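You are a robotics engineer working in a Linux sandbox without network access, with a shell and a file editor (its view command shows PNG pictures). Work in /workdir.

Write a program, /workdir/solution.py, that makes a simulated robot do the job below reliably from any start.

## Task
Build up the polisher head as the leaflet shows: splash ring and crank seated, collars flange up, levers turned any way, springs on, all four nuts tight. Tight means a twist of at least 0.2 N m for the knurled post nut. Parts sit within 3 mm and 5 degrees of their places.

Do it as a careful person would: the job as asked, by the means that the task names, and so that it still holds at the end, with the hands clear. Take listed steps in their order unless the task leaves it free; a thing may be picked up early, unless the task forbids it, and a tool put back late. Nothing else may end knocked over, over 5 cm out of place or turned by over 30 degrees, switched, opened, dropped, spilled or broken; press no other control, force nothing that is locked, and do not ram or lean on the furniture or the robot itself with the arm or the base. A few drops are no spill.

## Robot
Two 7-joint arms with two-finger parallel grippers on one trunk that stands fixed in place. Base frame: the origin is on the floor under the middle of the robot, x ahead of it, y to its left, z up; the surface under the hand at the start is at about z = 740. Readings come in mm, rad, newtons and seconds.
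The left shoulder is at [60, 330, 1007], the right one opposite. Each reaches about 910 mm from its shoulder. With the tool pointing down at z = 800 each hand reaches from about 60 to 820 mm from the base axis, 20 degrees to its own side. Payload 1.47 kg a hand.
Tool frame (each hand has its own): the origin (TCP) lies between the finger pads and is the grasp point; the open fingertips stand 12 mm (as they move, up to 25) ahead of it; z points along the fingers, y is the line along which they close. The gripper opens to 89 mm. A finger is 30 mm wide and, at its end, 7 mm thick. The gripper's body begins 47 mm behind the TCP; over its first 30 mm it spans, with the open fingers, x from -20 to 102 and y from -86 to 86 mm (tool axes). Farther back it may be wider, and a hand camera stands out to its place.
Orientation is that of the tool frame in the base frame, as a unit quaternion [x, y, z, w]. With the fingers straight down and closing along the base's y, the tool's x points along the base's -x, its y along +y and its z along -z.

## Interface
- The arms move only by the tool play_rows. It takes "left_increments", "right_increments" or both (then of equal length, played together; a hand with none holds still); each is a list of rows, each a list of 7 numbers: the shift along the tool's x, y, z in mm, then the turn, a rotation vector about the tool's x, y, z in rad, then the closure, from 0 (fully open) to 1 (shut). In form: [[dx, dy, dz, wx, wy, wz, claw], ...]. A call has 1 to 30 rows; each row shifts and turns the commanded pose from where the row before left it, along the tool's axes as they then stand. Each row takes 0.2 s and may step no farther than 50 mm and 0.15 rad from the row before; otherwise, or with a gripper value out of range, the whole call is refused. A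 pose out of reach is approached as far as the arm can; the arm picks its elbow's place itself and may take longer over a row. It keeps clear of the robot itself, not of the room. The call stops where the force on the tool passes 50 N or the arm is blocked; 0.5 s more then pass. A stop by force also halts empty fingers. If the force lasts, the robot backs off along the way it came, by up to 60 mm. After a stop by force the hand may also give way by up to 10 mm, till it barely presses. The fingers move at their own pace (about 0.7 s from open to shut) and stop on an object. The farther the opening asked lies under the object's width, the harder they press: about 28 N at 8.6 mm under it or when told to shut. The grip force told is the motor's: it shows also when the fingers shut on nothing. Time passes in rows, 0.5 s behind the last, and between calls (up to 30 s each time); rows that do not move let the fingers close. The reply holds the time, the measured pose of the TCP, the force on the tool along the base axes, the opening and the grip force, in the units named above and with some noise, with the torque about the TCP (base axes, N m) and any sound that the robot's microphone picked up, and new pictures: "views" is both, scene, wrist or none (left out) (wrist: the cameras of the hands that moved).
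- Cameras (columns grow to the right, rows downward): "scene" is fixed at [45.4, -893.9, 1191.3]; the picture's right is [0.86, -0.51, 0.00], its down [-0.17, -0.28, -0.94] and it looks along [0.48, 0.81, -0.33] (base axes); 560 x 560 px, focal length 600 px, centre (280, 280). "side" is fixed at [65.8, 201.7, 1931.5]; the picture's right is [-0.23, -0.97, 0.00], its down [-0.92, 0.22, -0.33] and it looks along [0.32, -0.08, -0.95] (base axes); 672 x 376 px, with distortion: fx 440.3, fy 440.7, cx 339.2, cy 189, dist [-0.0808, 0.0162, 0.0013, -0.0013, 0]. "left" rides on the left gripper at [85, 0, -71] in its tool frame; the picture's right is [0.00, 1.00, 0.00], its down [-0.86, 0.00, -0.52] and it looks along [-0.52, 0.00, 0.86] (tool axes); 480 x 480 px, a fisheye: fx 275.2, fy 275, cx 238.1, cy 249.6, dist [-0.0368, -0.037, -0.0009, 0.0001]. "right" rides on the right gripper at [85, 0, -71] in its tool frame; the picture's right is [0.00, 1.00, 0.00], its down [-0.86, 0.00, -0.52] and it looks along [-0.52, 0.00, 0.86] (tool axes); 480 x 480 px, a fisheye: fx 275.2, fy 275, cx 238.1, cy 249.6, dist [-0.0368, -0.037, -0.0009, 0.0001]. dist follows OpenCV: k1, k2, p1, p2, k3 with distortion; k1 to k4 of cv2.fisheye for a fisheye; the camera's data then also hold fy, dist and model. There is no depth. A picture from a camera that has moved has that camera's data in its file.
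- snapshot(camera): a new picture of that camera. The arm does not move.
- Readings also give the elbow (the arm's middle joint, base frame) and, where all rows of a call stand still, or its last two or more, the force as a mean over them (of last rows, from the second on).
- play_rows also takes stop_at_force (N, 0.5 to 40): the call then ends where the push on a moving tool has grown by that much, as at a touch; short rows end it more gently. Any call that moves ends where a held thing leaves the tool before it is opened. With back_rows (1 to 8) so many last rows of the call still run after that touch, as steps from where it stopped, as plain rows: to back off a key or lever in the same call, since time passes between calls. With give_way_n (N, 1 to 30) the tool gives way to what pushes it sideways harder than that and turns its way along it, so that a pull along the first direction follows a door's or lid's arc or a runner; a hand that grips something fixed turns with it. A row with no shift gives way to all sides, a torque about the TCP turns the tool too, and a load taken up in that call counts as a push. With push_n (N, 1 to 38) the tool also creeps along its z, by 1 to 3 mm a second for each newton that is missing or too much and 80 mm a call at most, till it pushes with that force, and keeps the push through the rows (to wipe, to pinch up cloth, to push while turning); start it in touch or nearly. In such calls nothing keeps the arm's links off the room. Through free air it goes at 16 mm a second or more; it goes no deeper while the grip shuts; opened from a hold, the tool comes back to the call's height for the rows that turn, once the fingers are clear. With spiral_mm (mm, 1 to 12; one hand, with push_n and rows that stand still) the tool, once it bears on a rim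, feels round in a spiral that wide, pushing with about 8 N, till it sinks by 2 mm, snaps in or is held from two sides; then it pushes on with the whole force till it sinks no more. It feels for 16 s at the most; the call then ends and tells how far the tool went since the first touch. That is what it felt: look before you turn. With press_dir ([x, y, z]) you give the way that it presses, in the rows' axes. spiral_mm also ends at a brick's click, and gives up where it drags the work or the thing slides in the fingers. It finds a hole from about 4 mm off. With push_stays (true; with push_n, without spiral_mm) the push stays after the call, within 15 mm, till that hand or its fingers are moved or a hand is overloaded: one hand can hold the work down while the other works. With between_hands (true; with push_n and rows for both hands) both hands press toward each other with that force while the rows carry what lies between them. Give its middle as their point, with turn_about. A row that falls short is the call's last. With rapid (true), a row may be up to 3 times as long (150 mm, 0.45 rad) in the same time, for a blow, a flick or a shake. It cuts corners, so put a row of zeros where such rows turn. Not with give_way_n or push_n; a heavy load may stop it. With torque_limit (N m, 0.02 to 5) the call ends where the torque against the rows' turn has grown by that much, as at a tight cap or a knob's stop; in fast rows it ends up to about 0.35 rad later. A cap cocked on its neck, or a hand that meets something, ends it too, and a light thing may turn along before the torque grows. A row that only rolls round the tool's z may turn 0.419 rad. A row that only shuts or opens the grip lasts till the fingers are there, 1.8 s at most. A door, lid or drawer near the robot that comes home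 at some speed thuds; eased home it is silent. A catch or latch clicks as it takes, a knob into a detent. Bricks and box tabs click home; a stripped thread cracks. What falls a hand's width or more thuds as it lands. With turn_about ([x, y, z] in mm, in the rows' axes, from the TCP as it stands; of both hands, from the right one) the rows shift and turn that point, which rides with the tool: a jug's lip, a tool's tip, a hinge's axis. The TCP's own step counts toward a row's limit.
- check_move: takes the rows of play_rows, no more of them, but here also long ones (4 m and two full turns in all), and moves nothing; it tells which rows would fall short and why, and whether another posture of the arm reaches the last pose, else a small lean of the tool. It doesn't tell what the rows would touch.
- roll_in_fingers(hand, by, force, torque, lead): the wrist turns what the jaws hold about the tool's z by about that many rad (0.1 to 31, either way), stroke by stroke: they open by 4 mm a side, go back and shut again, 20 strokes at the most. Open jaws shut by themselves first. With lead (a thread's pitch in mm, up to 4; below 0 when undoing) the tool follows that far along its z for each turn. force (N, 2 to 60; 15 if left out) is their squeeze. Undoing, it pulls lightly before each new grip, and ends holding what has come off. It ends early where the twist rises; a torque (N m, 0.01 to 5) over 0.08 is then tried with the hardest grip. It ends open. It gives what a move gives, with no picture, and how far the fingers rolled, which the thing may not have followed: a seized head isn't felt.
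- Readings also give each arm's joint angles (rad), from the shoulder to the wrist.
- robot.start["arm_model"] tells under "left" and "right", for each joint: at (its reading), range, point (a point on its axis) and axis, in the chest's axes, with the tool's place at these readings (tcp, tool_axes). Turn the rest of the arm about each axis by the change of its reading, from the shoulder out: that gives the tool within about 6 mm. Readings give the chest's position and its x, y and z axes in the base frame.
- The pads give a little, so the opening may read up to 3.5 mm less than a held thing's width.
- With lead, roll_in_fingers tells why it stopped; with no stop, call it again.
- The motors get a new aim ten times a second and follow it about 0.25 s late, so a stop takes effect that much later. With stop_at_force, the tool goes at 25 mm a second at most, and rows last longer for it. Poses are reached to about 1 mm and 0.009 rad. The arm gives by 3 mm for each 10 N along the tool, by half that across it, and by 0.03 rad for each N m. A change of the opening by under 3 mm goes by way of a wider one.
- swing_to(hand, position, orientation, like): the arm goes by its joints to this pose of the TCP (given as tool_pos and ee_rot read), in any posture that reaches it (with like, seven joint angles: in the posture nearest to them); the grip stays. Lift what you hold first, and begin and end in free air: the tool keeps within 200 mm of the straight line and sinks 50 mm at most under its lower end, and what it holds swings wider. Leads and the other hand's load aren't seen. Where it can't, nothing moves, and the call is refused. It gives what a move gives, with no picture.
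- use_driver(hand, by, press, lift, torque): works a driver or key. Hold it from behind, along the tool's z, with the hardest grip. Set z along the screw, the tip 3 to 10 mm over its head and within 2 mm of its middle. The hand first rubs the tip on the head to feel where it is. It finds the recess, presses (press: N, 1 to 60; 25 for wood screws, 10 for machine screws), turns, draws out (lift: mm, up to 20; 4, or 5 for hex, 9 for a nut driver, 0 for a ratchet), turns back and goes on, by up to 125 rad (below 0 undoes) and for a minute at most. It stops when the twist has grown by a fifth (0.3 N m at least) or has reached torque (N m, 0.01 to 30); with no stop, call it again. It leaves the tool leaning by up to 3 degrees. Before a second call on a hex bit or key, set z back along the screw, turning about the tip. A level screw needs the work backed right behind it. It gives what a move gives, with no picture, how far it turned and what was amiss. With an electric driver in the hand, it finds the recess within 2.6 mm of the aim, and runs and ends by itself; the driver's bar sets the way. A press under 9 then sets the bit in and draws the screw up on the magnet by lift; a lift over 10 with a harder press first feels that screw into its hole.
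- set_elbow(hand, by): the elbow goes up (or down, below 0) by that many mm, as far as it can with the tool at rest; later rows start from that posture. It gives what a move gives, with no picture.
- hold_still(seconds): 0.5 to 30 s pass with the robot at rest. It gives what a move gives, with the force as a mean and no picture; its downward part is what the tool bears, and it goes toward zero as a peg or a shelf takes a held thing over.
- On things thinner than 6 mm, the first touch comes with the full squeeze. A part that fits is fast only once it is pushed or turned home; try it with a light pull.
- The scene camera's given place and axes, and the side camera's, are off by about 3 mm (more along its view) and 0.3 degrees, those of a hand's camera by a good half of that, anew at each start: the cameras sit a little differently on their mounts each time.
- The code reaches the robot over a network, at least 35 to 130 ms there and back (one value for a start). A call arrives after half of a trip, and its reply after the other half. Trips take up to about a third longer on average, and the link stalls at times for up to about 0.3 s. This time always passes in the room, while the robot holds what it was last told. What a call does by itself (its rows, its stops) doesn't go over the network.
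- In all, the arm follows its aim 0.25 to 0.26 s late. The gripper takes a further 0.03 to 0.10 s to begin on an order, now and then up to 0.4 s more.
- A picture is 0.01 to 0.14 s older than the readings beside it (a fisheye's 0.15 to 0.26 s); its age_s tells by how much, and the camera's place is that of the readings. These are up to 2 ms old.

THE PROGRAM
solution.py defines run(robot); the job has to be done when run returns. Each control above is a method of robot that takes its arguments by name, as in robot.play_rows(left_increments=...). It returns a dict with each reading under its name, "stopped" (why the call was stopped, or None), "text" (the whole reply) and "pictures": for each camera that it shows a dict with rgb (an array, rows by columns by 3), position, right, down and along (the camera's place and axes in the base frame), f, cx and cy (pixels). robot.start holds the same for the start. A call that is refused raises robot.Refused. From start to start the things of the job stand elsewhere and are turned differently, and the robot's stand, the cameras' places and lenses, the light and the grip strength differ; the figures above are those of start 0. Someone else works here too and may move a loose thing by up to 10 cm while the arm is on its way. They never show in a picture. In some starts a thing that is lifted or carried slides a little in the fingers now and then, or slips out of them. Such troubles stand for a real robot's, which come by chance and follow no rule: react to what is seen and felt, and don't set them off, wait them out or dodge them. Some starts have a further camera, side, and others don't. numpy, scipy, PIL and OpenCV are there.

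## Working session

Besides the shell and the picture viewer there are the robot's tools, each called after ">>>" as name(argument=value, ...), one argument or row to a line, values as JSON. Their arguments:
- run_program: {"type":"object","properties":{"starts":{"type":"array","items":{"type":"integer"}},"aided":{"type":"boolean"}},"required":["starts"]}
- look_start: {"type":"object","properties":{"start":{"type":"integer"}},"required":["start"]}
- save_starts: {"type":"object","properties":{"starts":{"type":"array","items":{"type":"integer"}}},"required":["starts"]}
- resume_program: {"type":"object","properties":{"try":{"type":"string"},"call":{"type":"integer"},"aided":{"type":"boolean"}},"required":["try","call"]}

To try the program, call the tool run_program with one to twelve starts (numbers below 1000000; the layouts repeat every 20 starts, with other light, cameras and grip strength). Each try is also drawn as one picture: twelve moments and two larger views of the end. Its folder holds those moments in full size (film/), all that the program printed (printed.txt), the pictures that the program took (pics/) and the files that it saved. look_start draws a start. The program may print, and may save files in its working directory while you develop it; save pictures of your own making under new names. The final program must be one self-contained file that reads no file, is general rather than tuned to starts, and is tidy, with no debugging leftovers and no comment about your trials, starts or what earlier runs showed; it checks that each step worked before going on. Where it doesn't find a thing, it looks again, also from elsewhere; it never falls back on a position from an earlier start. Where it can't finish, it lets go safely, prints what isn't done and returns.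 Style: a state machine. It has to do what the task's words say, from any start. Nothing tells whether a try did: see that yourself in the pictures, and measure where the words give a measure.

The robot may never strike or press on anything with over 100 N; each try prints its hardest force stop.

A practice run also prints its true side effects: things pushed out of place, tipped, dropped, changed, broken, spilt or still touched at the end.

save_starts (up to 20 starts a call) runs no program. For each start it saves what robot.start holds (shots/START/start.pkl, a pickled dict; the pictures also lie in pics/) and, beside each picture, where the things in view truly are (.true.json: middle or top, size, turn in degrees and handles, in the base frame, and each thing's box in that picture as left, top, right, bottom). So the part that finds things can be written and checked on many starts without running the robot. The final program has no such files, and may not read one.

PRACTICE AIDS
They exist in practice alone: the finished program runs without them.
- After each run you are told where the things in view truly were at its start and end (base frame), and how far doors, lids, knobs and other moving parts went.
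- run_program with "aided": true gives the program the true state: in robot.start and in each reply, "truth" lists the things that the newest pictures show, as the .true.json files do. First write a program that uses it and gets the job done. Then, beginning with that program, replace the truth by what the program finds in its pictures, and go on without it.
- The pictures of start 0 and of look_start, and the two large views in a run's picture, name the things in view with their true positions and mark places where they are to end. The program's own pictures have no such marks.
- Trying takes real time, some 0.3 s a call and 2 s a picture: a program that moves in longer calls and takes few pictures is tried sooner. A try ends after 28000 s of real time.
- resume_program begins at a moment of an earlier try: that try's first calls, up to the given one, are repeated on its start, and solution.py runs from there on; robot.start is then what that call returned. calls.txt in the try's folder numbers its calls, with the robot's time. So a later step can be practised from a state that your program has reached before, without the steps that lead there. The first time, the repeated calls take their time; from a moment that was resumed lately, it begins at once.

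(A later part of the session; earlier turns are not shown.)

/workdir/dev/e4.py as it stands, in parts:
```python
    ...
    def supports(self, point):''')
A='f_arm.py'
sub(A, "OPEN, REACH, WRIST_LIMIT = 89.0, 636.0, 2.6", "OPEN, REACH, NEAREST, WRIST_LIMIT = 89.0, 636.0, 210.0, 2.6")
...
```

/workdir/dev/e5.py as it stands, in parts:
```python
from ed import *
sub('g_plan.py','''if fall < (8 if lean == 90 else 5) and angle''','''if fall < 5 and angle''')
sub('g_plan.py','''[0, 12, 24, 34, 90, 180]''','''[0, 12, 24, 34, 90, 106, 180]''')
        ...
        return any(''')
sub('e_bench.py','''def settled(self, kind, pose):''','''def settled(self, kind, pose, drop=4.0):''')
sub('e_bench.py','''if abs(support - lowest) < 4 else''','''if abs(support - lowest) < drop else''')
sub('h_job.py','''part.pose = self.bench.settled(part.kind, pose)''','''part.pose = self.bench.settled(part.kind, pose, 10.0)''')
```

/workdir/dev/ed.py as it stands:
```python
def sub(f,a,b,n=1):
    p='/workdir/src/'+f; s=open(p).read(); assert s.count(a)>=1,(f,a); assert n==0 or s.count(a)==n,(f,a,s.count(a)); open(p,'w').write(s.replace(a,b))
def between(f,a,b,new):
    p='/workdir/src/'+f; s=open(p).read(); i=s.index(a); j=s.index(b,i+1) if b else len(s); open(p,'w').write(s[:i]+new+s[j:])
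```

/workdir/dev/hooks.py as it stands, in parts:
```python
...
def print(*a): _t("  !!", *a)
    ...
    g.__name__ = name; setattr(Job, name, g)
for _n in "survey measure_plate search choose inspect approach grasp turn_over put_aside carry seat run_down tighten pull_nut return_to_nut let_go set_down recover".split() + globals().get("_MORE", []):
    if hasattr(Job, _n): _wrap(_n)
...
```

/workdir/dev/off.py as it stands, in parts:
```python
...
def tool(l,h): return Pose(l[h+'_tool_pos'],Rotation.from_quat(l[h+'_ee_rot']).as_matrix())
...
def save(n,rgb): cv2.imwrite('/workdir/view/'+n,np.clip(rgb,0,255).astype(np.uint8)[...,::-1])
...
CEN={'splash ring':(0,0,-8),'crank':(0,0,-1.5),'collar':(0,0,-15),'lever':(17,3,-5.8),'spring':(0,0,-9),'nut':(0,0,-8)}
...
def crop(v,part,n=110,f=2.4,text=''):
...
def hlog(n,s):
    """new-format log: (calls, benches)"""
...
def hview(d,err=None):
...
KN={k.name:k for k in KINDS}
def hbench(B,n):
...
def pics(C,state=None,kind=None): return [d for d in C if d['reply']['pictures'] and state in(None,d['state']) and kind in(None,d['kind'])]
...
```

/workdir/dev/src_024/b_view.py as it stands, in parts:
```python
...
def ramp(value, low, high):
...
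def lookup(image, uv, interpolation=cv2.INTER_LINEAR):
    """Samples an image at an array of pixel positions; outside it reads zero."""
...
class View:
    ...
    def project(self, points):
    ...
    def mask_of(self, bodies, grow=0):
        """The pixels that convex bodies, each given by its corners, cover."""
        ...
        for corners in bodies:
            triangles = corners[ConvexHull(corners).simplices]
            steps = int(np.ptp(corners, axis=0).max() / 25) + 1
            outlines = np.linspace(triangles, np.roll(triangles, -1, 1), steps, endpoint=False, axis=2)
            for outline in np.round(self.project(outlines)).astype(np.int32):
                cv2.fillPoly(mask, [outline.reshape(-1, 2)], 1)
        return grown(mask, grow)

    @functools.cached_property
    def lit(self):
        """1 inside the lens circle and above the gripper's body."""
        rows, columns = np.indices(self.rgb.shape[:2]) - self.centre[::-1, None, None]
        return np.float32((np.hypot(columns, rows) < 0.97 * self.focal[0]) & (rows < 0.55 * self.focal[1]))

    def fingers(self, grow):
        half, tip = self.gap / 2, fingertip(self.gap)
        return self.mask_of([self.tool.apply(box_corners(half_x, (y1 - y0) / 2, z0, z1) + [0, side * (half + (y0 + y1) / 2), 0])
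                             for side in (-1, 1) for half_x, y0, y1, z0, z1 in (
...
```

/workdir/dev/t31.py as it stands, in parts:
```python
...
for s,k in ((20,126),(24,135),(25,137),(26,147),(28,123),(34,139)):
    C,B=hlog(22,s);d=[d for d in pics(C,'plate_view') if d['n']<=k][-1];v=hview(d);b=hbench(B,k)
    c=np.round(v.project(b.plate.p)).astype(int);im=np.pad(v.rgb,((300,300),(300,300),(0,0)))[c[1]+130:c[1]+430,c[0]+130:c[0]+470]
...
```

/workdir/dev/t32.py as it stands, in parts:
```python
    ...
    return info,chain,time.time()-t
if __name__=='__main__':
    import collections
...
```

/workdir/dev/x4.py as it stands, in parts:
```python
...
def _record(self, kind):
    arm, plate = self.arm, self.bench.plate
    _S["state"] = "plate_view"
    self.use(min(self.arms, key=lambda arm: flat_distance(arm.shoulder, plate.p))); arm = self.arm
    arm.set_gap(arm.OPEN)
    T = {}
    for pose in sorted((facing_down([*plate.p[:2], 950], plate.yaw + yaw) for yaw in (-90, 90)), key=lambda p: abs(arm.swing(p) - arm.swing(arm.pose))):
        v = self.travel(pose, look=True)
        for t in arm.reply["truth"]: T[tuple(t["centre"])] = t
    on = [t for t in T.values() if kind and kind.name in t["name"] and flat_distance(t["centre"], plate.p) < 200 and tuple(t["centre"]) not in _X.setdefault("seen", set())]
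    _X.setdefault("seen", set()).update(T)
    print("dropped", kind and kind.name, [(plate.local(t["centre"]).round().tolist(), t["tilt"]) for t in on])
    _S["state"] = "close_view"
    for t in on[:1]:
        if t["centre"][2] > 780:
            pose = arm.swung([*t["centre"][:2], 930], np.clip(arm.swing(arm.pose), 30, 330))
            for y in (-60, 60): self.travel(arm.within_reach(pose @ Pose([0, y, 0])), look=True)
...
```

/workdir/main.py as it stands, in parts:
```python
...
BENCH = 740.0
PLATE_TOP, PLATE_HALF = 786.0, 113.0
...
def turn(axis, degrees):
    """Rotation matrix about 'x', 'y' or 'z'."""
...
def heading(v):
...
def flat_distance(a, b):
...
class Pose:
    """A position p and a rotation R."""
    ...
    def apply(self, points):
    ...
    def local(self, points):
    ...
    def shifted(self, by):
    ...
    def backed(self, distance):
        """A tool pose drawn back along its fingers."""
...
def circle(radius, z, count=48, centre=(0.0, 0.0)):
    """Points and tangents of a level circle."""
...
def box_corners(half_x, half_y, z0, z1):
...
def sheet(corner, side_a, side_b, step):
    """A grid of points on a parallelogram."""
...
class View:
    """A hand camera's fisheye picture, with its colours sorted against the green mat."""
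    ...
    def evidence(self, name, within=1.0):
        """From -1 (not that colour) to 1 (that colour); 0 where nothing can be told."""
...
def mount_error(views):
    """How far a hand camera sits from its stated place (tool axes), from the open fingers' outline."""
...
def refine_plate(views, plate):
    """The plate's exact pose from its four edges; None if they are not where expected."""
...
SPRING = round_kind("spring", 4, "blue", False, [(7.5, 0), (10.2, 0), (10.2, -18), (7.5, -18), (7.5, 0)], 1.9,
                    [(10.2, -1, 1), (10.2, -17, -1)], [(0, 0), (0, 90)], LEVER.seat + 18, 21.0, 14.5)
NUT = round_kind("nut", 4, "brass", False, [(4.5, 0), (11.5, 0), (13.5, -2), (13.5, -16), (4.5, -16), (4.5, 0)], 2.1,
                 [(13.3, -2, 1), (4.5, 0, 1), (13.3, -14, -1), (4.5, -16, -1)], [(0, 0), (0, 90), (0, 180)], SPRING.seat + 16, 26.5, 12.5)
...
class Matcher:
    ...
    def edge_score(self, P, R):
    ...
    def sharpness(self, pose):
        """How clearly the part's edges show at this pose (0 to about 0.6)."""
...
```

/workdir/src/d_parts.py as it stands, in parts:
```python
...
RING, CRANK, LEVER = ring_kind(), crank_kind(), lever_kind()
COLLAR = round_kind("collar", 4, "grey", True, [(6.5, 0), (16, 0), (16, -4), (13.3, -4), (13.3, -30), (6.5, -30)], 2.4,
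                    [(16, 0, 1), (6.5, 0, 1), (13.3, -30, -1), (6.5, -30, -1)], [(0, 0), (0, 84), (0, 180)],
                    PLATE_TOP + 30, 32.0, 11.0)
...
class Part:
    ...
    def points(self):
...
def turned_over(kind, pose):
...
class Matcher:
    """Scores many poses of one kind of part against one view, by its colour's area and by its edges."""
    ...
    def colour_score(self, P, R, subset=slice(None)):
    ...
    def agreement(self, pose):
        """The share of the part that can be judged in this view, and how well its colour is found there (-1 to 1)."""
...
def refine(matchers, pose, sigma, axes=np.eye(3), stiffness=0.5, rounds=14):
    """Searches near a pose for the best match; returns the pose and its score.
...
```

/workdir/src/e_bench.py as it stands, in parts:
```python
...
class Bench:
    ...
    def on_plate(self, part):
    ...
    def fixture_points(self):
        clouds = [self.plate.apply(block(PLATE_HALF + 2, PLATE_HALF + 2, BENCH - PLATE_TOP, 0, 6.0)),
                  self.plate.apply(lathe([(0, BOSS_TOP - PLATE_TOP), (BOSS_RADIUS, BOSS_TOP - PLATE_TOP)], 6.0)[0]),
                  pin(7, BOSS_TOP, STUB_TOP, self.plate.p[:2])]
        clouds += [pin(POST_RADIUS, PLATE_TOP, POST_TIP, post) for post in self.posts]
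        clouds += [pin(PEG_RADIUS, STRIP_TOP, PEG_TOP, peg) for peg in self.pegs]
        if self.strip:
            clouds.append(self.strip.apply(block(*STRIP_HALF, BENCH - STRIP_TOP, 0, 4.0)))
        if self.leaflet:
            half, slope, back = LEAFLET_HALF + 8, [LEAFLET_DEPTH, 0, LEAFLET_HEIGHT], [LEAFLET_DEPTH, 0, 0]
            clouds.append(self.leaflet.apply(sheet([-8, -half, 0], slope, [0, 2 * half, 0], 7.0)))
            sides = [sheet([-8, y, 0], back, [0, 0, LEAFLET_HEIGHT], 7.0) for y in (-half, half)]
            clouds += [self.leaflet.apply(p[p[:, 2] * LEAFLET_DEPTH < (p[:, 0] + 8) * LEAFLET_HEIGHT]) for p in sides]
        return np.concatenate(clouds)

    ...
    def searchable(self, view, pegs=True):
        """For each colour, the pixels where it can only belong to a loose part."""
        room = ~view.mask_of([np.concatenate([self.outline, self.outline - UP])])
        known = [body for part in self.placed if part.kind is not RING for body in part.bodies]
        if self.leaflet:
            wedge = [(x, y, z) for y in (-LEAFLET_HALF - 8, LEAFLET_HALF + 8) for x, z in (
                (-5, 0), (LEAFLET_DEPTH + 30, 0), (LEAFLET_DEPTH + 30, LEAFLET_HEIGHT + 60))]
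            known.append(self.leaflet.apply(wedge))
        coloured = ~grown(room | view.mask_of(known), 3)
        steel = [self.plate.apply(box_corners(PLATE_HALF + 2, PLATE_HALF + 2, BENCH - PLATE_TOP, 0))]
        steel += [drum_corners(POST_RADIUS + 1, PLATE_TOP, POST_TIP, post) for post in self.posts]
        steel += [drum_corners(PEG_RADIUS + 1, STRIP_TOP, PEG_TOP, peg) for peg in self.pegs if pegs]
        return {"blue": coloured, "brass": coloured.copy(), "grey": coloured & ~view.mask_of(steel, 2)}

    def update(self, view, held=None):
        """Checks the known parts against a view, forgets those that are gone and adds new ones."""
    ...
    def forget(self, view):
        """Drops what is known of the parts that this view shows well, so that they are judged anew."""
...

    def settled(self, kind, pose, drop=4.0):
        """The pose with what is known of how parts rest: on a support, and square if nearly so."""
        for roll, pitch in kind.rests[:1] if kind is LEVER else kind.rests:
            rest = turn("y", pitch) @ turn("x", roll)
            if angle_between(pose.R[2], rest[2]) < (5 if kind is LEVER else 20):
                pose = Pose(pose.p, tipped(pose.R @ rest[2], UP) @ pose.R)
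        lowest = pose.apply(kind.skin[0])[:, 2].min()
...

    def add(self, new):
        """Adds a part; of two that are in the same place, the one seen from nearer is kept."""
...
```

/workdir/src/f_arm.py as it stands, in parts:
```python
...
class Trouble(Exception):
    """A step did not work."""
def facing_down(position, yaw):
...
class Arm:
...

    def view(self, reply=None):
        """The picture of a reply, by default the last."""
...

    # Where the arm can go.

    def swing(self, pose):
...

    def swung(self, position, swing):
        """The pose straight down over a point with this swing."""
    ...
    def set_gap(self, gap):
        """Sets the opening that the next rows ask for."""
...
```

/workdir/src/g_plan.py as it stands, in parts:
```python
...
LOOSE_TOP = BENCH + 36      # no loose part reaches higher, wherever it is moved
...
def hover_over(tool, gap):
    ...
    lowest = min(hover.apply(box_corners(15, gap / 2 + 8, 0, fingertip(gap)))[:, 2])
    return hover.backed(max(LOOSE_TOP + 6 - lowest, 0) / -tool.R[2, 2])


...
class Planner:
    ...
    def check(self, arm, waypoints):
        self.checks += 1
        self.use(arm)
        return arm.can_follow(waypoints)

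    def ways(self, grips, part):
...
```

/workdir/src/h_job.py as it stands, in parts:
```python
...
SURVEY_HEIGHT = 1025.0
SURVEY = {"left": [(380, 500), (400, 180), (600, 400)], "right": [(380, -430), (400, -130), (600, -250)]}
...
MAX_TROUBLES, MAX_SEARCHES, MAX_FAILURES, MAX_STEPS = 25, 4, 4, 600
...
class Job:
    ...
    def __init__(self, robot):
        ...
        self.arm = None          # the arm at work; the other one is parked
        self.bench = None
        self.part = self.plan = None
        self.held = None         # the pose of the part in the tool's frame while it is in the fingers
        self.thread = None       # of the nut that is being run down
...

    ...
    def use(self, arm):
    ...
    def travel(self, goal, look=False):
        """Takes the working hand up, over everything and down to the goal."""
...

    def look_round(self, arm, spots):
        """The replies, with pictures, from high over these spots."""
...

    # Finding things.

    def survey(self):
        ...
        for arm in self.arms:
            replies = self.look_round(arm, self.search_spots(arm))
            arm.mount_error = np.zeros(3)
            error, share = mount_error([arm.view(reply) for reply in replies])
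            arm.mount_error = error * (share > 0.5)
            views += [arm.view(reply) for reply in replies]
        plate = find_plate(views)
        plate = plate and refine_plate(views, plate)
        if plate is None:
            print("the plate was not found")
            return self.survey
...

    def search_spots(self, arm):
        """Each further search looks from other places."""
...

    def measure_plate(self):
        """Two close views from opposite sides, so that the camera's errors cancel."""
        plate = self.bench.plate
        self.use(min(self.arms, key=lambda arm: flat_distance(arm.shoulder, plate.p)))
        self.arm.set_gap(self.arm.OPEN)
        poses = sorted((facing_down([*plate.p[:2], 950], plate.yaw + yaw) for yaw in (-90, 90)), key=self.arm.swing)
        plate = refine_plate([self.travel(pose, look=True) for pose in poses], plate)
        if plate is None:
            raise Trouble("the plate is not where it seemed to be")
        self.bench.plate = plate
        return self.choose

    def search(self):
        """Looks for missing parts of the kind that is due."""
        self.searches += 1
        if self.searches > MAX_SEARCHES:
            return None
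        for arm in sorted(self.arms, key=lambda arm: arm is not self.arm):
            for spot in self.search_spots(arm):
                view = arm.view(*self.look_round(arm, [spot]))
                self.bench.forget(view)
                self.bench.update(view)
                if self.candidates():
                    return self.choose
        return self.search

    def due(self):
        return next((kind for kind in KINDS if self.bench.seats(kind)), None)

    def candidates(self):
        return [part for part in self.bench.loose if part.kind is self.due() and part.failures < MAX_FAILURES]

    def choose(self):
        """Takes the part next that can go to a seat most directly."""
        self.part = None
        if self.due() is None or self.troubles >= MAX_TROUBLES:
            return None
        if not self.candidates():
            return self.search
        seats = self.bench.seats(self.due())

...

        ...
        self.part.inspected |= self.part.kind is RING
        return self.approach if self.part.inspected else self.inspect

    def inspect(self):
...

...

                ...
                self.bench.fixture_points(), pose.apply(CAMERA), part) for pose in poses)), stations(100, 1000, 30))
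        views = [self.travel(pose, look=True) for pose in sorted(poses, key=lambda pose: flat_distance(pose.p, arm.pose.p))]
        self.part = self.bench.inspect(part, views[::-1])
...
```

View /workdir/view/a.png

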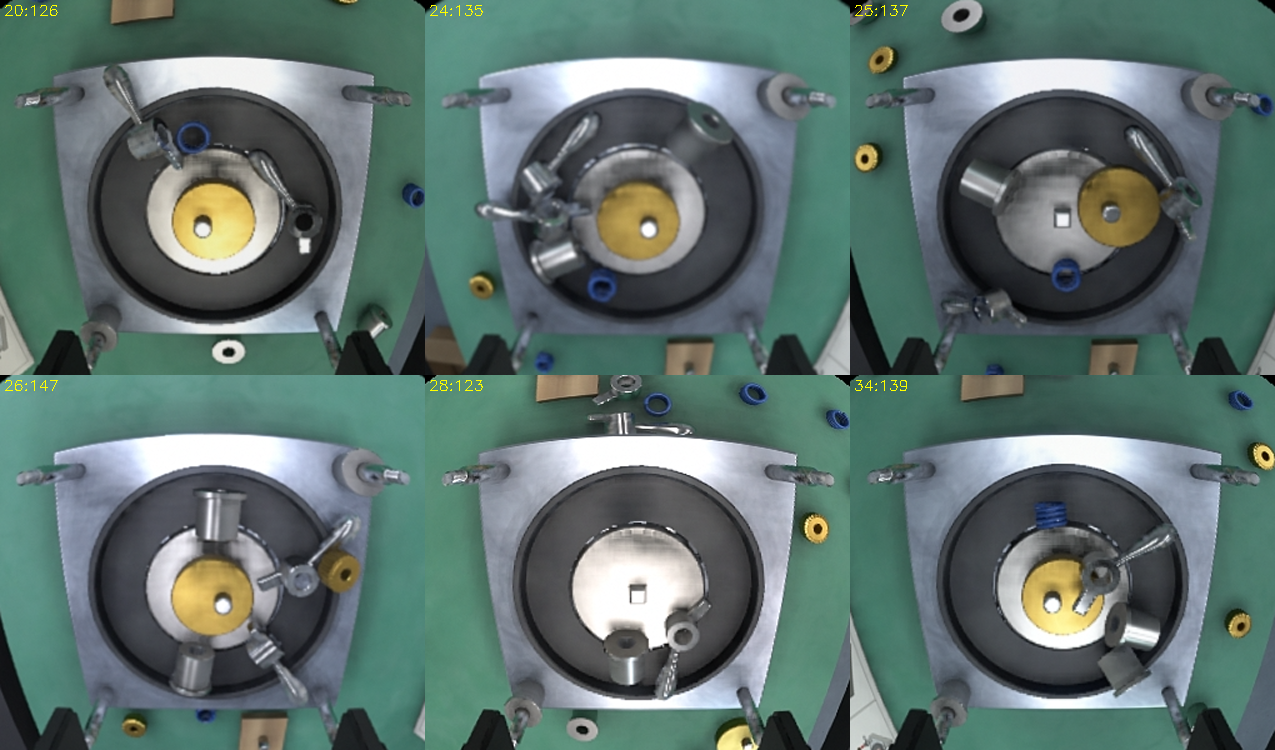

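```bash
cd /workdir; cat > dev/e6.py <<'E'
from ed import *
sub('b_view.py','''    @functools.cached_property
    def slopes(self):''','''    def changes(self, earlier, landmarks):
        """From -1 (as in an earlier view from the same place) to 1 (changed); three landmarks line the two up."""
        warp = cv2.getAffineTransform(np.float32(earlier.project(landmarks)), np.float32(self.project(landmarks)))
        now, then = (np.log(cv2.GaussianBlur(np.float32(view.rgb), (0, 0), 0.8) + 20) for view in (self, earlier))
        change = now - cv2.warpAffine(then, warp, now.shape[1::-1], borderMode=cv2.BORDER_REPLICATE)
        change -= np.median(change[self.clear > 0], axis=0)
        return np.float32((2 * ramp(np.maximum(change, -0.6 * change).max(2), 0.06, 0.2) - 1) * self.clear)

    @functools.cached_property
    def slopes(self):''')
sub('e_bench.py','''    def settled(self, kind''','''    def find_on_plate(self, kind, views, earlier):
        """The part that best explains what has changed on the plate between two pairs of views; None if none does."""
        known = [body for part in self.placed if part.kind is not RING for body in part.bodies]
        landmarks = self.plate.apply(circle(PLATE_HALF, 0, 3)[0])
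        matchers = [Matcher(kind, view, view.changes(before, landmarks) * ~view.mask_of(known, 3), self.plate.p)
                    for view, before in zip(views, earlier)]
        grid = self.plate.apply(sheet([-PLATE_HALF, -PLATE_HALF, 18], [2 * PLATE_HALF, 0, 0], [0, 2 * PLATE_HALF, 0], 3.0))
        changed = sum(lookup(cv2.GaussianBlur(np.maximum(m.evidence, 0), (0, 0), 8), m.view.project(grid)) for m in matchers)
        pose, _ = locate(matchers, grid[np.argmax(changed)])
        found = Part(kind, pose, 0.0, True)
        return found if min(m.agreement(pose)[1] for m in matchers) > 0.1 and found.points[:, 2].min() > PLATE_TOP - 4 else None

    def settled(self, kind''')
open('/workdir/src/d_parts.py','a').write('''def locate(matchers, point):
    """The best pose, at any tilt, for a part that lies near this point, and its score."""
    kind, random = matchers[0].kind, np.random.default_rng(0)
    R = Rotation.from_quat(random.normal(size=(3000, 4))).as_matrix()
    P = point + random.normal(0, 5, (len(R), 3)) + R[:, :, 2] * kind.height / 2
    rough = sum(matcher.colour_score(P, R, slice(None, None, 4)) for matcher in matchers)
    sigma = [3, 3, 3, 14, 14, 14 * kind.keyed]
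    fits = [refine(matchers, Pose(P[i], R[i]), sigma, R[i], rounds=12) for i in np.argsort(-rough)[:12]]
    best, _ = max(fits, key=lambda fit: fit[1])
    fits = [refine(matchers, pose, np.divide(sigma, 2), pose.R) for pose in (best, turned_over(kind, best), best @ Pose([0, 0, -kind.height], turn("x", 180)))]
    return max(fits, key=lambda fit: fit[1])


''')
E
cd dev; python e6.py; cd ..; sh dev/build.sh; tail -22 src/d_parts.py | head -12; cat > dev/t36.py <<'E'
from off import *
import multiprocessing as mp,time
def one(s):
    C,B=hlog(22,s);P=pics(C,'plate_view');pairs=[sorted(P[i:i+2],key=lambda d:tool(d['reply'],d['hand']).yaw) for i in range(0,len(P),2)]
    out=[];ims=[];seen=set();b=hbench(B,P[0]['n'])
    prev=None
    for pr in pairs:
        T={tuple(t['centre']):t for d in pr for t in d['reply']['truth']}
        kind=KN[pr[0]['kind']];vs=[hview(d) for d in pr];b=hbench(B,pr[0]['n'])
        if prev and not (kind is CRANK and s%4):
            new=[t for c,t in T.items() if kind.name in t['name'] and all(np.linalg.norm(np.subtract(c,q))>8 for q in seen) and c[2]>786 and np.abs(b.plate.local(c)[:2]).max()<120 and np.abs(np.abs(b.plate.local(c)[:2])-94).max()>4]
            t0=time.time();p=b.find_on_plate(kind,vs,prev)
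            txt='none'
            if p:
                c=p.pose.apply(CEN[kind.name]);txt='%s tilt %.0f'%(b.plate.local(c).round(),p.pose.tilt)
                if new:
                    t=min(new,key=lambda t:np.linalg.norm(c-t['centre']));txt+=' ERR %s true tilt %s'%((c-t['centre']).round(),t['tilt'])
                ims.append(crop(vs[0],p,90,1.7,f'{s} {kind.name}'))
            out.append((s,kind.name,len(new),txt,round(time.time()-t0,1)))
        prev=vs;seen|=set(T)
    return out,ims
if __name__=='__main__':
    with mp.Pool() as Q: R=Q.map(one,[20,21,24,25,26,27,28,29,34,37],1)
    for o,_ in R:
        for l in o: print(*l)
    save('a.png',grid([i for _,ims in R for i in ims],9))
E
cd dev; OMP_NUM_THREADS=1 python t36.py
```

```text
    results = []
    for i in tried:
        yaw = 8 if kind.keyed or kind.rests[rests[i]][1] % 180 else 0
        sigma = [3, 3, 3, 10, 10, yaw] if kind is LEVER and len(matchers) > 1 else [3, 3, 0, 0, 0, yaw]
        pose, score = refine(matchers, Pose(P[i], R[i]), sigma, rounds=8 + 4 * len(matchers))
        results.append((pose, score * (1.0 if rests[i] == 0 else 0.9 if kind is LEVER or len(matchers) == 1 else 0.95)))
    return max(results, key=lambda result: result[1])


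def locate(matchers, point):
    """The best pose, at any tilt, for a part that lies near this point, and its score."""
    kind, random = matchers[0].kind, np.random.default_rng(0)
20 crank 1 [-0.  0. 20.] tilt 2 ERR [0. 0. 1.] true tilt 0 2.5
20 collar 0 none 1.7
20 lever 1 [-49. -13.  14.] tilt 12 ERR [ 1. -1. -1.] true tilt 11 2.2
20 spring 1 [ 19. -57.  11.] tilt 27 ERR [ 1.  2. -2.] true tilt 180 1.2
20 collar 0 none 1.7
20 lever 1 [ 46. -73.  15.] tilt 103 ERR [ 0. -1. -1.] true tilt 104 2.3
20 nut 1 [ -9. -68.  10.] tilt 8 ERR [ 1.  0. -2.] true tilt 180 1.4
21 collar 1 [-79. 113.  15.] tilt 6 ERR [-0.  2.  0.] true tilt 0 1.8
21 lever 0 none 2.2
21 spring 1 [-57.  32.  14.] tilt 18 ERR [0. 0. 1.] true tilt 0 1.2
21 collar 0 none 1.8
21 lever 1 none 2.2
21 nut 0 none 1.4
24 crank 1 none 2.7
24 collar 1 [41. 65. 16.] tilt 74 ERR [ 6.  5. -7.] true tilt 56 1.8
24 lever 1 [-47.  36.  13.] tilt 109 ERR [1. 1. 1.] true tilt 110 2.2
24 spring 1 [-26. -53.  16.] tilt 26 ERR [ 1. -1.  3.] true tilt 0 1.2
24 collar 1 [-57. -20.  22.] tilt 92 ERR [0. 1. 3.] true tilt 88 1.8
24 lever 1 [-46.  27.  19.] tilt 172 ERR [29. 18.  2.] true tilt 119 2.3
24 nut 0 [ 74. -97.   9.] tilt 3 1.4
25 collar 1 [-47.  28.  23.] tilt 82 ERR [1. 0. 4.] true tilt 79 1.8
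25 lever 1 [-66. -66.  14.] tilt 104 ERR [ -0.   2. -11.] true tilt 38 2.3
25 spring 1 [  4. -43.  13.] tilt 132 ERR [ 1. -2. -2.] true tilt 180 1.2
25 collar 0 [-64. 147.  18.] tilt 68 1.8
25 lever 1 [65. 34. 26.] tilt 72 ERR [-0.  0.  1.] true tilt 63 2.3
25 nut 0 [ 64. -29.  14.] tilt 45 1.4
26 collar 1 [-15. -58.  19.] tilt 77 ERR [-1. -3. -0.] true tilt 88 1.7
26 lever 1 [ 49. -51.  16.] tilt 7 ERR [ 1.  4. -5.] true tilt 90 2.3
26 spring 0 none 1.3
26 collar 1 [ 4. 57. 22.] tilt 87 ERR [ 0. -0.  3.] true tilt 88 1.8
26 lever 1 [65. 31. 18.] tilt 4 ERR [-0.  0. -1.] true tilt 2 2.3
26 nut 1 [82. 25. 28.] tilt 20 ERR [-1. -0.  1.] true tilt 20 1.4
27 collar 1 none 1.7
27 lever 1 [-42. -88.  18.] tilt 46 ERR [ 0.  2. -3.] true tilt 57 2.3
27 spring 1 [-15. -61.  13.] tilt 90 ERR [-0.  0. -1.] true tilt 90 1.2
27 collar 1 none 1.8
27 lever 0 none 2.4
27 nut 0 [-67.  13.  17.] tilt 31 1.4
28 crank 0 none 2.7
28 collar 1 [ 7. 47. 22.] tilt 79 ERR [0. 0. 3.] true tilt 79 1.8
28 lever 0 none 2.4
28 spring 0 none 1.2
28 collar 0 none 1.7
28 lever 1 [-30.  43.  20.] tilt 3 ERR [1. 1. 2.] true tilt 1 2.3
28 nut 0 [-31. -47.  16.] tilt 9 1.4
29 collar 0 none 1.7
29 lever 1 none 2.3
29 spring 1 [ 28. -54.  20.] tilt 110 ERR [-1.  2.  7.] true tilt 0 1.2
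29 collar 0 none 1.7
29 lever 1 [-57.  52.  23.] tilt 87 ERR [ 0. -1.  1.] true tilt 90 2.3
29 nut 0 none 1.4
34 collar 1 [-44.  53.  23.] tilt 64 ERR [ 1. -1.  0.] true tilt 55 1.8
34 lever 0 none 2.3
34 spring 1 [  8. -55.  18.] tilt 97 ERR [-0.  2.  4.] true tilt 90 1.2
34 collar 1 [-50.  22.  21.] tilt 80 ERR [0. 0. 2.] true tilt 79 1.8
34 lever 1 [-34. -31.  25.] tilt 9 ERR [ 3. -4. -2.] true tilt 179 2.3
34 nut 1 [-97.  50.   9.] tilt 6 ERR [ 1. -0.  1.] true tilt 0 1.4
37 collar 1 [65.  6. 20.] tilt 6 ERR [ 1. -1.  1.] true tilt 0 1.8
37 lever 1 [  4. -43.  19.] tilt 89 ERR [ 0. -1. -0.] true tilt 83 2.3
37 spring 1 [59. 39. 17.] tilt 162 ERR [-1. -0.  4.] true tilt 180 1.2
37 collar 0 none 1.8
37 lever 1 [-28. -82.  15.] tilt 119 ERR [ 1. -2. -1.] true tilt 127 2.3
37 nut 0 [ 38. -16.  14.] tilt 6 1.4
```

```bash
cd /workdir/dev; cat > t37.py <<'E'
from off import *
ims=[]
for s,ks in ((21,[5]),(24,[2]),(25,[3]),(26,[3]),(27,[2,5]),(29,[3]),(34,[6])):
    C,B=hlog(22,s);P=pics(C,'plate_view');pairs=[sorted(P[i:i+2],key=lambda d:tool(d['reply'],d['hand']).yaw) for i in range(0,len(P),2)]
    for k in ks:
        k+=(s==21)
        for j in (0,1):
            v,r=hview(pairs[k][j]),hview(pairs[k-1][j]);b=hbench(B,pairs[k][0]['n'])
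            e=v.changes(r,b.plate.apply(circle(PLATE_HALF,0,3)[0]))
            c=np.round(v.project(b.plate.p)).astype(int);cr=lambda im:cv2.resize(im[c[1]-125:c[1]+95,c[0]-125:c[0]+125],None,fx=.9,fy=.9)
            ims+=[cr(v.rgb),cr(np.repeat((e[...,None]+1)*127,3,2))][:2 if j==0 else 0]+[cr(np.repeat((e[...,None]+1)*127,3,2))]*j
save('a.png',grid(ims,6))
E
python t37.py
```

```text
(no output)
```

View /workdir/view/a.png

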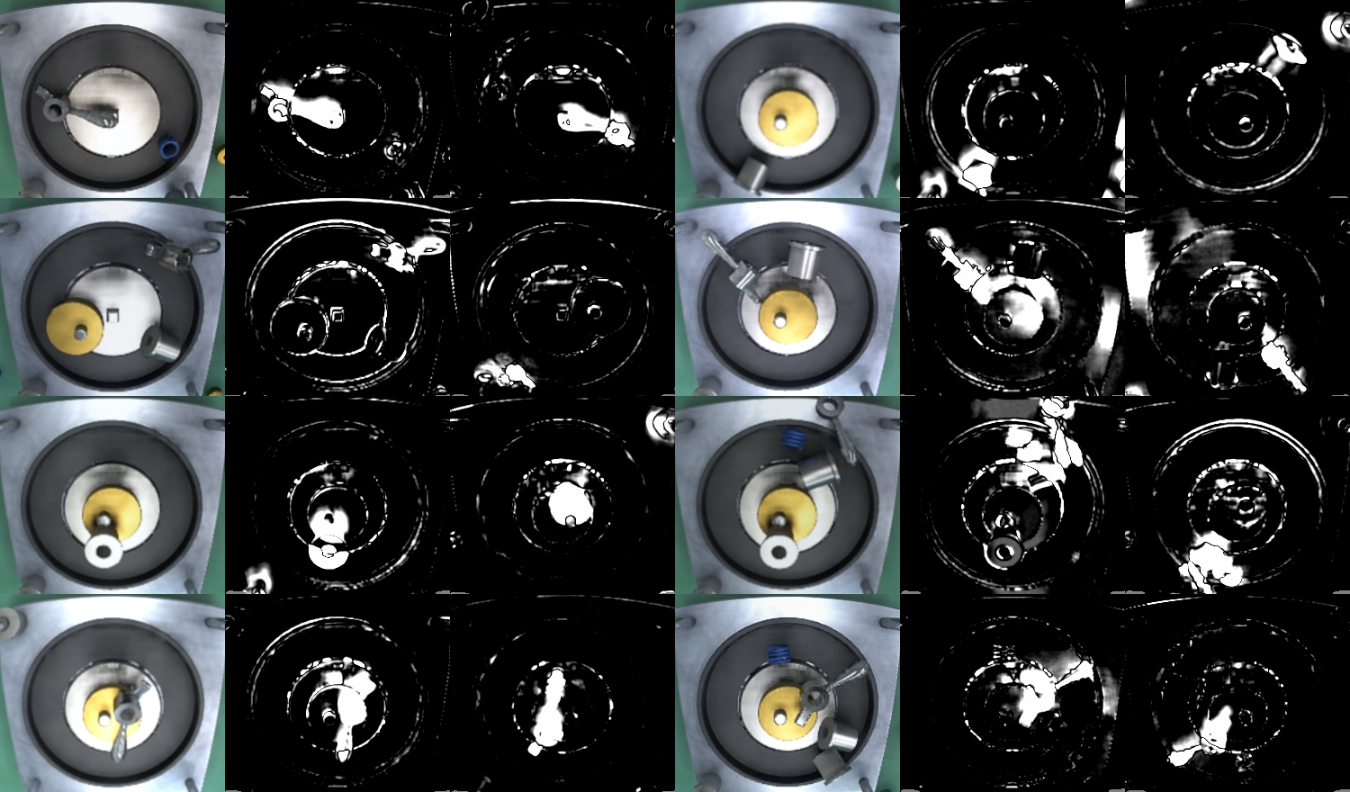

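```bash
cd /workdir/dev; cat > t38.py <<'E'
from off import *
import multiprocessing as mp,time
def cases(s):
    C,B=hlog(22,s);P=pics(C,'plate_view');Q=pics(C,'close_view');pairs=[sorted(P[i:i+2],key=lambda d:tool(d['reply'],d['hand']).yaw) for i in range(0,len(P),2)]
    seen=set();prev=None
    for pr in pairs:
        T={tuple(t['centre']):t for d in pr for t in d['reply']['truth']}
        kind=KN[pr[0]['kind']];vs=[hview(d) for d in pr];b=hbench(B,pr[0]['n']);n=max(d['n'] for d in pr)
        if prev and not (kind is CRANK and s%4):
            new=[t for c,t in T.items() if kind.name in t['name'] and all(np.linalg.norm(np.subtract(c,q))>8 for q in seen) and c[2]>786 and np.abs(b.plate.local(c)[:2]).max()<120 and np.abs(np.abs(b.plate.local(c)[:2])-94).max()>4]
            cl=[hview(d) for d in Q if n<d['n']<n+6]
            if new and cl and flat_distance((cl[0].tool.p+cl[1].tool.p)/2,new[0]['centre'])>30: cl=[]
            if new: yield s,kind,b,vs,prev,cl,new[0]
        prev=vs;seen|=set(T)
def find(b,kind,views,earlier,more,top,wt):
    known = [body for part in b.placed if part.kind is not RING for body in part.bodies]
    landmarks = b.plate.apply(circle(PLATE_HALF, 0, 3)[0])
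    ch=[view.changes(before, landmarks) * ~view.mask_of(known, 3) for view, before in zip(views, earlier)]
    grid = b.plate.apply(sheet([-PLATE_HALF, -PLATE_HALF, 18], [2 * PLATE_HALF, 0, 0], [0, 2 * PLATE_HALF, 0], 3.0))
    changed = np.prod([lookup(cv2.GaussianBlur(np.maximum(e, 0), (0, 0), 8), v.project(grid)) for e,v in zip(ch,views)],0)
    pt=grid[np.argmax(changed)]
    if kind.colour=='grey': ms=[Matcher(kind,v,np.float32(np.minimum(e,top)*wt),pt) for e,v in zip(ch,views)]+[Matcher(kind,v,None,pt) for v in more]
    else: ms=[Matcher(kind,v,v.evidence(kind.colour)*~v.mask_of(known,1),pt) for v in views+more]
    random=np.random.default_rng(0)
    R = Rotation.from_quat(random.normal(size=(4000, 4))).as_matrix()
    P = pt + random.normal(0, 5, (len(R), 3)) + R[:, :, 2] * kind.height / 2
    rough = sum(m.colour_score(P, R, slice(None, None, 4))*4 for m in ms if m.evidence is not None)
    i=np.argsort(-rough)[:600];P,R=P[i],R[i];rough=rough[i]+sum(m.edge_score(P,R) for m in ms)
    sigma = [2, 2, 2, 10, 10, 10 * kind.keyed]
    fits = [refine(ms, Pose(P[i], R[i]), sigma, R[i], rounds=12) for i in np.argsort(-rough)[:14]]
    best, _ = max(fits, key=lambda fit: fit[1])
    fits = [refine(ms, pose, sigma, pose.R,rounds=18) for pose in (best, turned_over(kind, best), best @ Pose([0, 0, -kind.height], turn("x", 180)))]
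    pose,score=max(fits, key=lambda fit: fit[1])
    return pose,ms,changed.max()
def one(s):
    out=[]
    for s,kind,b,vs,prev,cl,t in cases(s):
        row=f'{s} {kind.name:7s} t{t["tilt"]:4d} cl{len(cl)}'
        for top,wt,more in ((0.3,0.5,[]),(0.3,0.5,cl),(0.1,0.3,cl)):
            t0=time.time();pose,ms,mx=find(b,kind,vs,prev,more,top,wt)
            dt=pose.tilt-t['tilt']
            if kind in(SPRING,NUT): dt=min(dt,180-pose.tilt-t['tilt'],key=abs)
            row+=' | e%4.1f dt%5.0f sh%.2f'%(np.linalg.norm(pose.apply(CEN[kind.name])-t['centre']),dt,np.mean([m.sharpness(pose) for m in ms]))
        out.append(row+' %.2f %.0fs'%(mx,time.time()-t0))
    return out
if __name__=='__main__':
    with mp.Pool() as Q: R=Q.map(one,[20,21,24,25,26,27,28,29,34,37],1)
    print('\n'.join(sorted(sum(R,[]),key=lambda r:r[3:])))
E
OMP_NUM_THREADS=1 timeout 570 python t38.py
```

```text
37 collar  t   0 cl0 | e 1.1 dt    0 sh0.50 | e 1.1 dt    0 sh0.50 | e 1.1 dt    0 sh0.50 0.80 2s
27 collar  t   0 cl0 | e11.5 dt   38 sh0.37 | e11.5 dt   38 sh0.37 | e11.5 dt   38 sh0.37 0.19 2s
21 collar  t   0 cl2 | e 0.7 dt    2 sh0.58 | e 0.5 dt    0 sh0.51 | e 0.5 dt    0 sh0.51 0.60 3s
34 collar  t  55 cl0 | e 2.5 dt  -15 sh0.29 | e 2.5 dt  -15 sh0.29 | e 2.4 dt  -15 sh0.29 0.74 2s
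24 collar  t  56 cl0 | e22.8 dt   60 sh0.24 | e22.8 dt   60 sh0.24 | e22.6 dt   60 sh0.24 0.53 2s
25 collar  t  79 cl0 | e 1.0 dt   -1 sh0.24 | e 1.0 dt   -1 sh0.24 | e12.0 dt   63 sh0.32 0.60 2s
28 collar  t  79 cl0 | e 3.5 dt  -17 sh0.31 | e 3.5 dt  -17 sh0.31 | e 3.5 dt  -18 sh0.31 0.36 2s
34 collar  t  79 cl2 | e 1.3 dt   -0 sh0.37 | e 1.2 dt   -0 sh0.33 | e 1.4 dt   -1 sh0.33 0.72 3s
26 collar  t  88 cl2 | e 2.0 dt   -3 sh0.27 | e 1.3 dt   -1 sh0.25 | e 1.3 dt   -1 sh0.25 0.77 3s
26 collar  t  88 cl2 | e 7.4 dt   12 sh0.24 | e 1.0 dt   -1 sh0.24 | e 0.9 dt   -1 sh0.24 0.63 3s
27 collar  t  88 cl2 | e 8.6 dt  -33 sh0.31 | e 6.2 dt   50 sh0.29 | e11.2 dt  -47 sh0.28 0.69 3s
24 collar  t  88 cl2 | e 9.4 dt  -38 sh0.30 | e 8.8 dt  -42 sh0.25 | e 8.7 dt  -42 sh0.25 0.68 3s
20 crank   t   0 cl0 | e 0.4 dt    1 sh0.50 | e 0.4 dt    1 sh0.50 | e 0.4 dt    1 sh0.50 0.97 3s
24 crank   t   0 cl0 | e 1.9 dt    1 sh0.42 | e 1.9 dt    1 sh0.42 | e 1.9 dt    1 sh0.42 0.01 3s
28 lever   t   1 cl2 | e 2.8 dt    2 sh0.42 | e 1.7 dt    3 sh0.40 | e 1.8 dt    3 sh0.40 0.53 4s
26 lever   t   2 cl2 | e 0.3 dt    1 sh0.36 | e 0.8 dt    1 sh0.37 | e 0.8 dt    1 sh0.37 0.49 4s
21 lever   t   2 cl2 | e15.6 dt  138 sh0.30 | e14.5 dt  137 sh0.26 | e14.4 dt  137 sh0.26 0.70 4s
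20 lever   t  11 cl2 | e 1.6 dt    2 sh0.36 | e 1.7 dt    3 sh0.33 | e 2.1 dt    8 sh0.33 0.38 4s
29 lever   t  14 cl2 | e29.0 dt   31 sh0.25 | e23.1 dt   44 sh0.17 | e23.1 dt   44 sh0.18 0.25 4s
25 lever   t  38 cl2 | e12.7 dt    3 sh0.22 | e13.6 dt   99 sh0.26 | e 2.4 dt    7 sh0.27 0.38 4s
27 lever   t  57 cl2 | e 2.9 dt    5 sh0.31 | e 2.7 dt   -2 sh0.30 | e 2.7 dt   -1 sh0.30 0.62 4s
25 lever   t  63 cl0 | e19.2 dt   71 sh0.23 | e19.2 dt   71 sh0.23 | e20.1 dt   72 sh0.23 0.62 3s
37 lever   t  83 cl2 | e 0.6 dt    6 sh0.30 | e 0.9 dt    5 sh0.26 | e 0.9 dt    5 sh0.26 0.50 4s
29 lever   t  90 cl0 | e 4.6 dt  -69 sh0.26 | e 4.6 dt  -69 sh0.26 | e 4.0 dt  -81 sh0.27 0.57 3s
26 lever   t  90 cl2 | e36.4 dt   47 sh0.28 | e36.4 dt   46 sh0.23 | e36.4 dt   46 sh0.23 0.65 4s
20 lever   t 104 cl2 | e 1.8 dt    0 sh0.30 | e 1.2 dt    1 sh0.30 | e 1.2 dt    1 sh0.30 0.65 4s
24 lever   t 110 cl2 | e 2.4 dt    1 sh0.26 | e 2.4 dt    1 sh0.26 | e 2.4 dt    1 sh0.26 0.43 4s
24 lever   t 119 cl0 | e33.9 dt   52 sh0.15 | e33.9 dt   52 sh0.15 | e34.3 dt  -32 sh0.21 0.48 3s
37 lever   t 127 cl2 | e 2.8 dt   -7 sh0.27 | e 1.6 dt   -2 sh0.29 | e 1.7 dt   -1 sh0.29 0.61 4s
34 lever   t 179 cl2 | e16.6 dt -153 sh0.22 | e12.2 dt  -96 sh0.19 | e 8.5 dt  -96 sh0.20 0.41 4s
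34 nut     t   0 cl2 | e 0.7 dt    1 sh0.53 | e 0.8 dt    1 sh0.53 | e 0.8 dt    1 sh0.53 0.68 3s
26 nut     t  20 cl2 | e 1.5 dt    4 sh0.41 | e 1.5 dt    4 sh0.39 | e 1.5 dt    4 sh0.39 0.79 3s
20 nut     t 180 cl2 | e 1.8 dt   -1 sh0.50 | e 1.8 dt   -1 sh0.49 | e 1.8 dt   -1 sh0.49 0.71 3s
21 spring  t   0 cl2 | e 0.5 dt    4 sh0.45 | e 0.6 dt    2 sh0.42 | e 0.6 dt    2 sh0.42 0.65 3s
24 spring  t   0 cl2 | e 2.6 dt    7 sh0.36 | e 1.7 dt    5 sh0.36 | e 1.7 dt    5 sh0.36 0.59 3s
29 spring  t   0 cl2 | e 4.1 dt    8 sh0.37 | e 2.9 dt    6 sh0.36 | e 2.9 dt    6 sh0.36 0.51 3s
27 spring  t  90 cl2 | e 0.6 dt    1 sh0.22 | e 0.9 dt   -1 sh0.28 | e 0.9 dt   -1 sh0.28 0.53 3s
34 spring  t  90 cl2 | e 2.7 dt    2 sh0.26 | e 1.8 dt   -1 sh0.25 | e 1.8 dt   -1 sh0.25 0.53 3s
20 spring  t 180 cl2 | e 0.9 dt  -12 sh0.34 | e 0.8 dt   -3 sh0.38 | e 0.8 dt   -3 sh0.38 0.54 3s
25 spring  t 180 cl2 | e 1.0 dt   -3 sh0.38 | e 0.9 dt   -4 sh0.37 | e 0.9 dt   -4 sh0.37 0.56 3s
37 spring  t 180 cl2 | e 2.6 dt   -9 sh0.39 | e 1.2 dt   -4 sh0.39 | e 1.2 dt   -4 sh0.39 0.52 3s
```

```bash
cd /workdir; cat > dev/e7.py <<'E'
from ed import *
between('d_parts.py','def locate(',None,'''def locate(matchers, points):
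    """The best pose, at any tilt, for a part that lies near one of these points."""
    kind, random = matchers[0].kind, np.random.default_rng()
    R = Rotation.from_quat(random.normal(size=(6000, 4))).as_matrix()
    P = random.choice(points, len(R)) + random.normal(0, 4, (len(R), 3)) + R[:, :, 2] * kind.height / 2
    likely = np.argsort(-sum(matcher.colour_score(P, R, slice(None, None, 5)) for matcher in matchers))[:800]
    P, R = P[likely], R[likely]
    rough = sum(matcher.colour_score(P, R) + matcher.edge_score(P, R) for matcher in matchers)
    starts = [Pose(P[i], R[i]) for i in np.argsort(-rough)[:20]]
    for rounds in (12, 18):
        fits = [refine(matchers, pose, [2, 2, 2, 10, 10, 10 * kind.keyed], pose.R, rounds=rounds) for pose in starts]
        best, _ = max(fits, key=lambda fit: fit[1])
        starts = [best, turned_over(kind, best), turned_over(kind, best) @ Pose(R=turn("z", 180))]
    return best


''')
between('e_bench.py','    def find_on_plate(','    def settled(','''    def find_on_plate(self, kind, views, bare):
        """The part of this kind that has fallen on the plate, or None; a grey one shows against the bare views."""
        known = [body for part in self.placed if part.kind is not RING for body in part.bodies]
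        if kind.colour == "grey":
            shown = [view.changes(before, self.plate.apply(circle(PLATE_HALF, 0, 3)[0])) for view, before in zip(views, bare)]
        else:
            shown = [view.evidence(kind.colour) for view in views]
        shown = [evidence * ~view.mask_of(known, 2) for view, evidence in zip(views, shown)]
        grid = self.plate.apply(sheet([-PLATE_HALF, -PLATE_HALF, 17], [2 * PLATE_HALF, 0, 0], [0, 2 * PLATE_HALF, 0], 3.0))
        cover = np.mean([lookup(cv2.GaussianBlur(np.maximum(evidence, 0), (0, 0), 7), view.project(grid))
                         for view, evidence in zip(views, shown)], 0)
        if cover.max() < 0.45:
            return None
        if kind.colour == "grey":
            shown = [0.5 * np.minimum(evidence, 0.3) for evidence in shown]   # shadows are changes too
        matchers = [Matcher(kind, view, evidence, self.plate.p) for view, evidence in zip(views, shown)]
        return Part(kind, locate(matchers, grid[cover > 0.85 * cover.max()]), 0.0, True)

''')
sub('e_bench.py','''        if self.leaflet:
            wedge =''','''        known.append(self.plate.apply(box_corners(PLATE_HALF - 3, PLATE_HALF - 3, 0, 1)))
        if self.leaflet:
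            wedge =''')
sub('e_bench.py','''"""For each colour, the pixels where it can only belong to a loose part."""''','''"""For each colour, the pixels where it can only belong to a loose part beside the plate."""''')
sub('g_plan.py','''    return hover.backed(max(LOOSE_TOP + 6 - lowest, 0) / -tool.R[2, 2])''','''    top = LOOSE_TOP + (PLATE_TOP + 6 - BENCH) * (tool.p[2] > PLATE_TOP + 20)
    return hover.backed(max(top + 6 - lowest, 0) / -tool.R[2, 2])''')
between('h_job.py','    def look_round(','    # Finding things.','''    def look_from(self, arm, pose):
        self.use(arm)
        arm.set_gap(arm.OPEN)
        return self.travel(pose, look=True)

    def lookouts(self, arm):
        """Poses high over the arm's side of the bench; each further search looks from other places."""
        shift = [(0, 0), (-70, -60), (-20, 70), (-100, 30)][(self.searches - 1) % 4]
        return [arm.swung([*spot, SURVEY_HEIGHT], max(-arm.side * heading(spot - arm.shoulder[:2]), 15))
                for spot in np.add(SURVEY[arm.name], shift)]

    def plate_views(self, yaws=(-90, 180, 90)):
        """Close views of the plate from several sides."""
        plate = self.bench.plate
        arm = min(self.arms, key=lambda arm: flat_distance(arm.shoulder, plate.p))
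        poses = [facing_down([*plate.p[:2], 950], plate.yaw + yaw) for yaw in yaws]
        return [self.look_from(arm, pose) for pose in sorted(poses, key=arm.swing)]

''')
sub('h_job.py','''            replies = self.look_round(arm, self.search_spots(arm))
            arm.mount_error = np.zeros(3)
            error, share = mount_error([arm.view(reply) for reply in replies])
            arm.mount_error = error * (share > 0.5)
            views += [arm.view(reply) for reply in replies]
''','''            arm.mount_error = np.zeros(3)
            seen = [self.look_from(arm, pose) for pose in self.lookouts(arm)]
            error, share = mount_error(seen)
            arm.mount_error = error * (share > 0.5)
            for view in seen:
                view.pose = view.pose.shifted(view.tool.R @ arm.mount_error)
            views += seen
''')
between('h_job.py','    def search_spots(','    def due(','''    def measure_plate(self):
        """Two close views from opposite sides, so that the camera's errors cancel."""
        plate = refine_plate(self.plate_views((-90, 90)), self.bench.plate)
        if plate is None:
            raise Trouble("the plate is not where it seemed to be")
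        self.bench.plate = plate
        return self.choose

    def note_plate(self):
        """Remembers how the plate looks before the small parts are carried over it."""
        self.bare = self.plate_views()
        return self.choose

    def search(self):
        """Looks for missing parts of the kind that is due: over the bench, and down along each side of the plate."""
        self.searches += 1
        if self.searches > MAX_SEARCHES:
            return None
        plate = self.bench.plate
        sides = [facing_down([*plate.p[:2], 975], plate.yaw + yaw) @ Pose([50, 0, 0]) for yaw in (0, 90, 180, 270)]
        for arm in sorted(self.arms, key=lambda arm: arm is not self.arm):
            for pose in self.lookouts(arm) + sorted(filter(arm.reaches, sides), key=arm.swing):
                view = self.look_from(arm, pose)
                self.bench.forget(view)
                self.bench.update(view)
                if self.candidates():
                    return self.choose
        return self.search if self.due() is RING else self.search_plate

    def search_plate(self):
        """Looks whether a part of the kind that is due has fallen on the plate."""
        bench, known = self.bench, self.part
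        bench.loose = [part for part in bench.loose if not bench.on_plate(part)]
        self.part = bench.find_on_plate(self.due(), self.plate_views(), self.bare)
        if self.part is None:
            return self.choose
        if known:
            self.part.failures, self.part.bad_grips = known.failures, known.bad_grips
        bench.loose.append(self.part)
        return self.approach

''')
sub('h_job.py','''        if not self.candidates():
            return self.search
''','''        if self.due() is COLLAR and not self.bare:
            return self.note_plate
        if not self.candidates():
            return self.search
''')
sub('h_job.py','''        return self.approach if self.part.inspected else self.inspect
''','''        if self.part.inspected:
            return self.approach
        return self.search_plate if self.bench.on_plate(self.part) else self.inspect
''')
sub('h_job.py','''        self.bench = None
''','''        self.bench = None
        self.bare = []           # views of the plate with only the ring and the crank on it
''')
sub('h_job.py','''        self.use(arm)
        arm.set_gap(arm.OPEN)
        obstacles, boxes = self.bench.obstacles(), gripper''','''        self.use(arm)
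        obstacles, boxes = self.bench.obstacles(), gripper''')
sub('h_job.py','''views = [self.travel(pose, look=True) for pose in sorted(poses, key=lambda pose: flat''','''views = [self.look_from(arm, pose) for pose in sorted(poses, key=lambda pose: flat''')
between('f_arm.py','    def view(self','    # Where the arm can go.','''    def view(self):
        """The picture of the last reply."""
        return View(self.reply["pictures"][self.name], self.pose, self.gap, self.mount_error)

''')
E
cd dev; python e7.py; cd ..; sed -i 's/measure_plate search choose/measure_plate note_plate search search_plate choose/' dev/hooks.py; sh dev/build.sh; grep -n "pose is self.pose\|is not arm.pose\|view.tool" src/*.py | cut -c1-170
```

```text
src/c_fixtures.py:12:        return view.tool.apply(points - x), tangents @ view.tool.R.T
src/f_arm.py:51:        if pose is self.pose:
src/h_job.py:87:        return arm.move(*[pose for pose in route if pose is not arm.pose], look=look)
src/h_job.py:123:                view.pose = view.pose.shifted(view.tool.R @ arm.mount_error)
src/h_job.py:331:        kind, expected, axes = self.part.kind, view.tool @ self.held, view.tool.R
src/h_job.py:345:        self.held = view.tool.inverse() @ expected
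```

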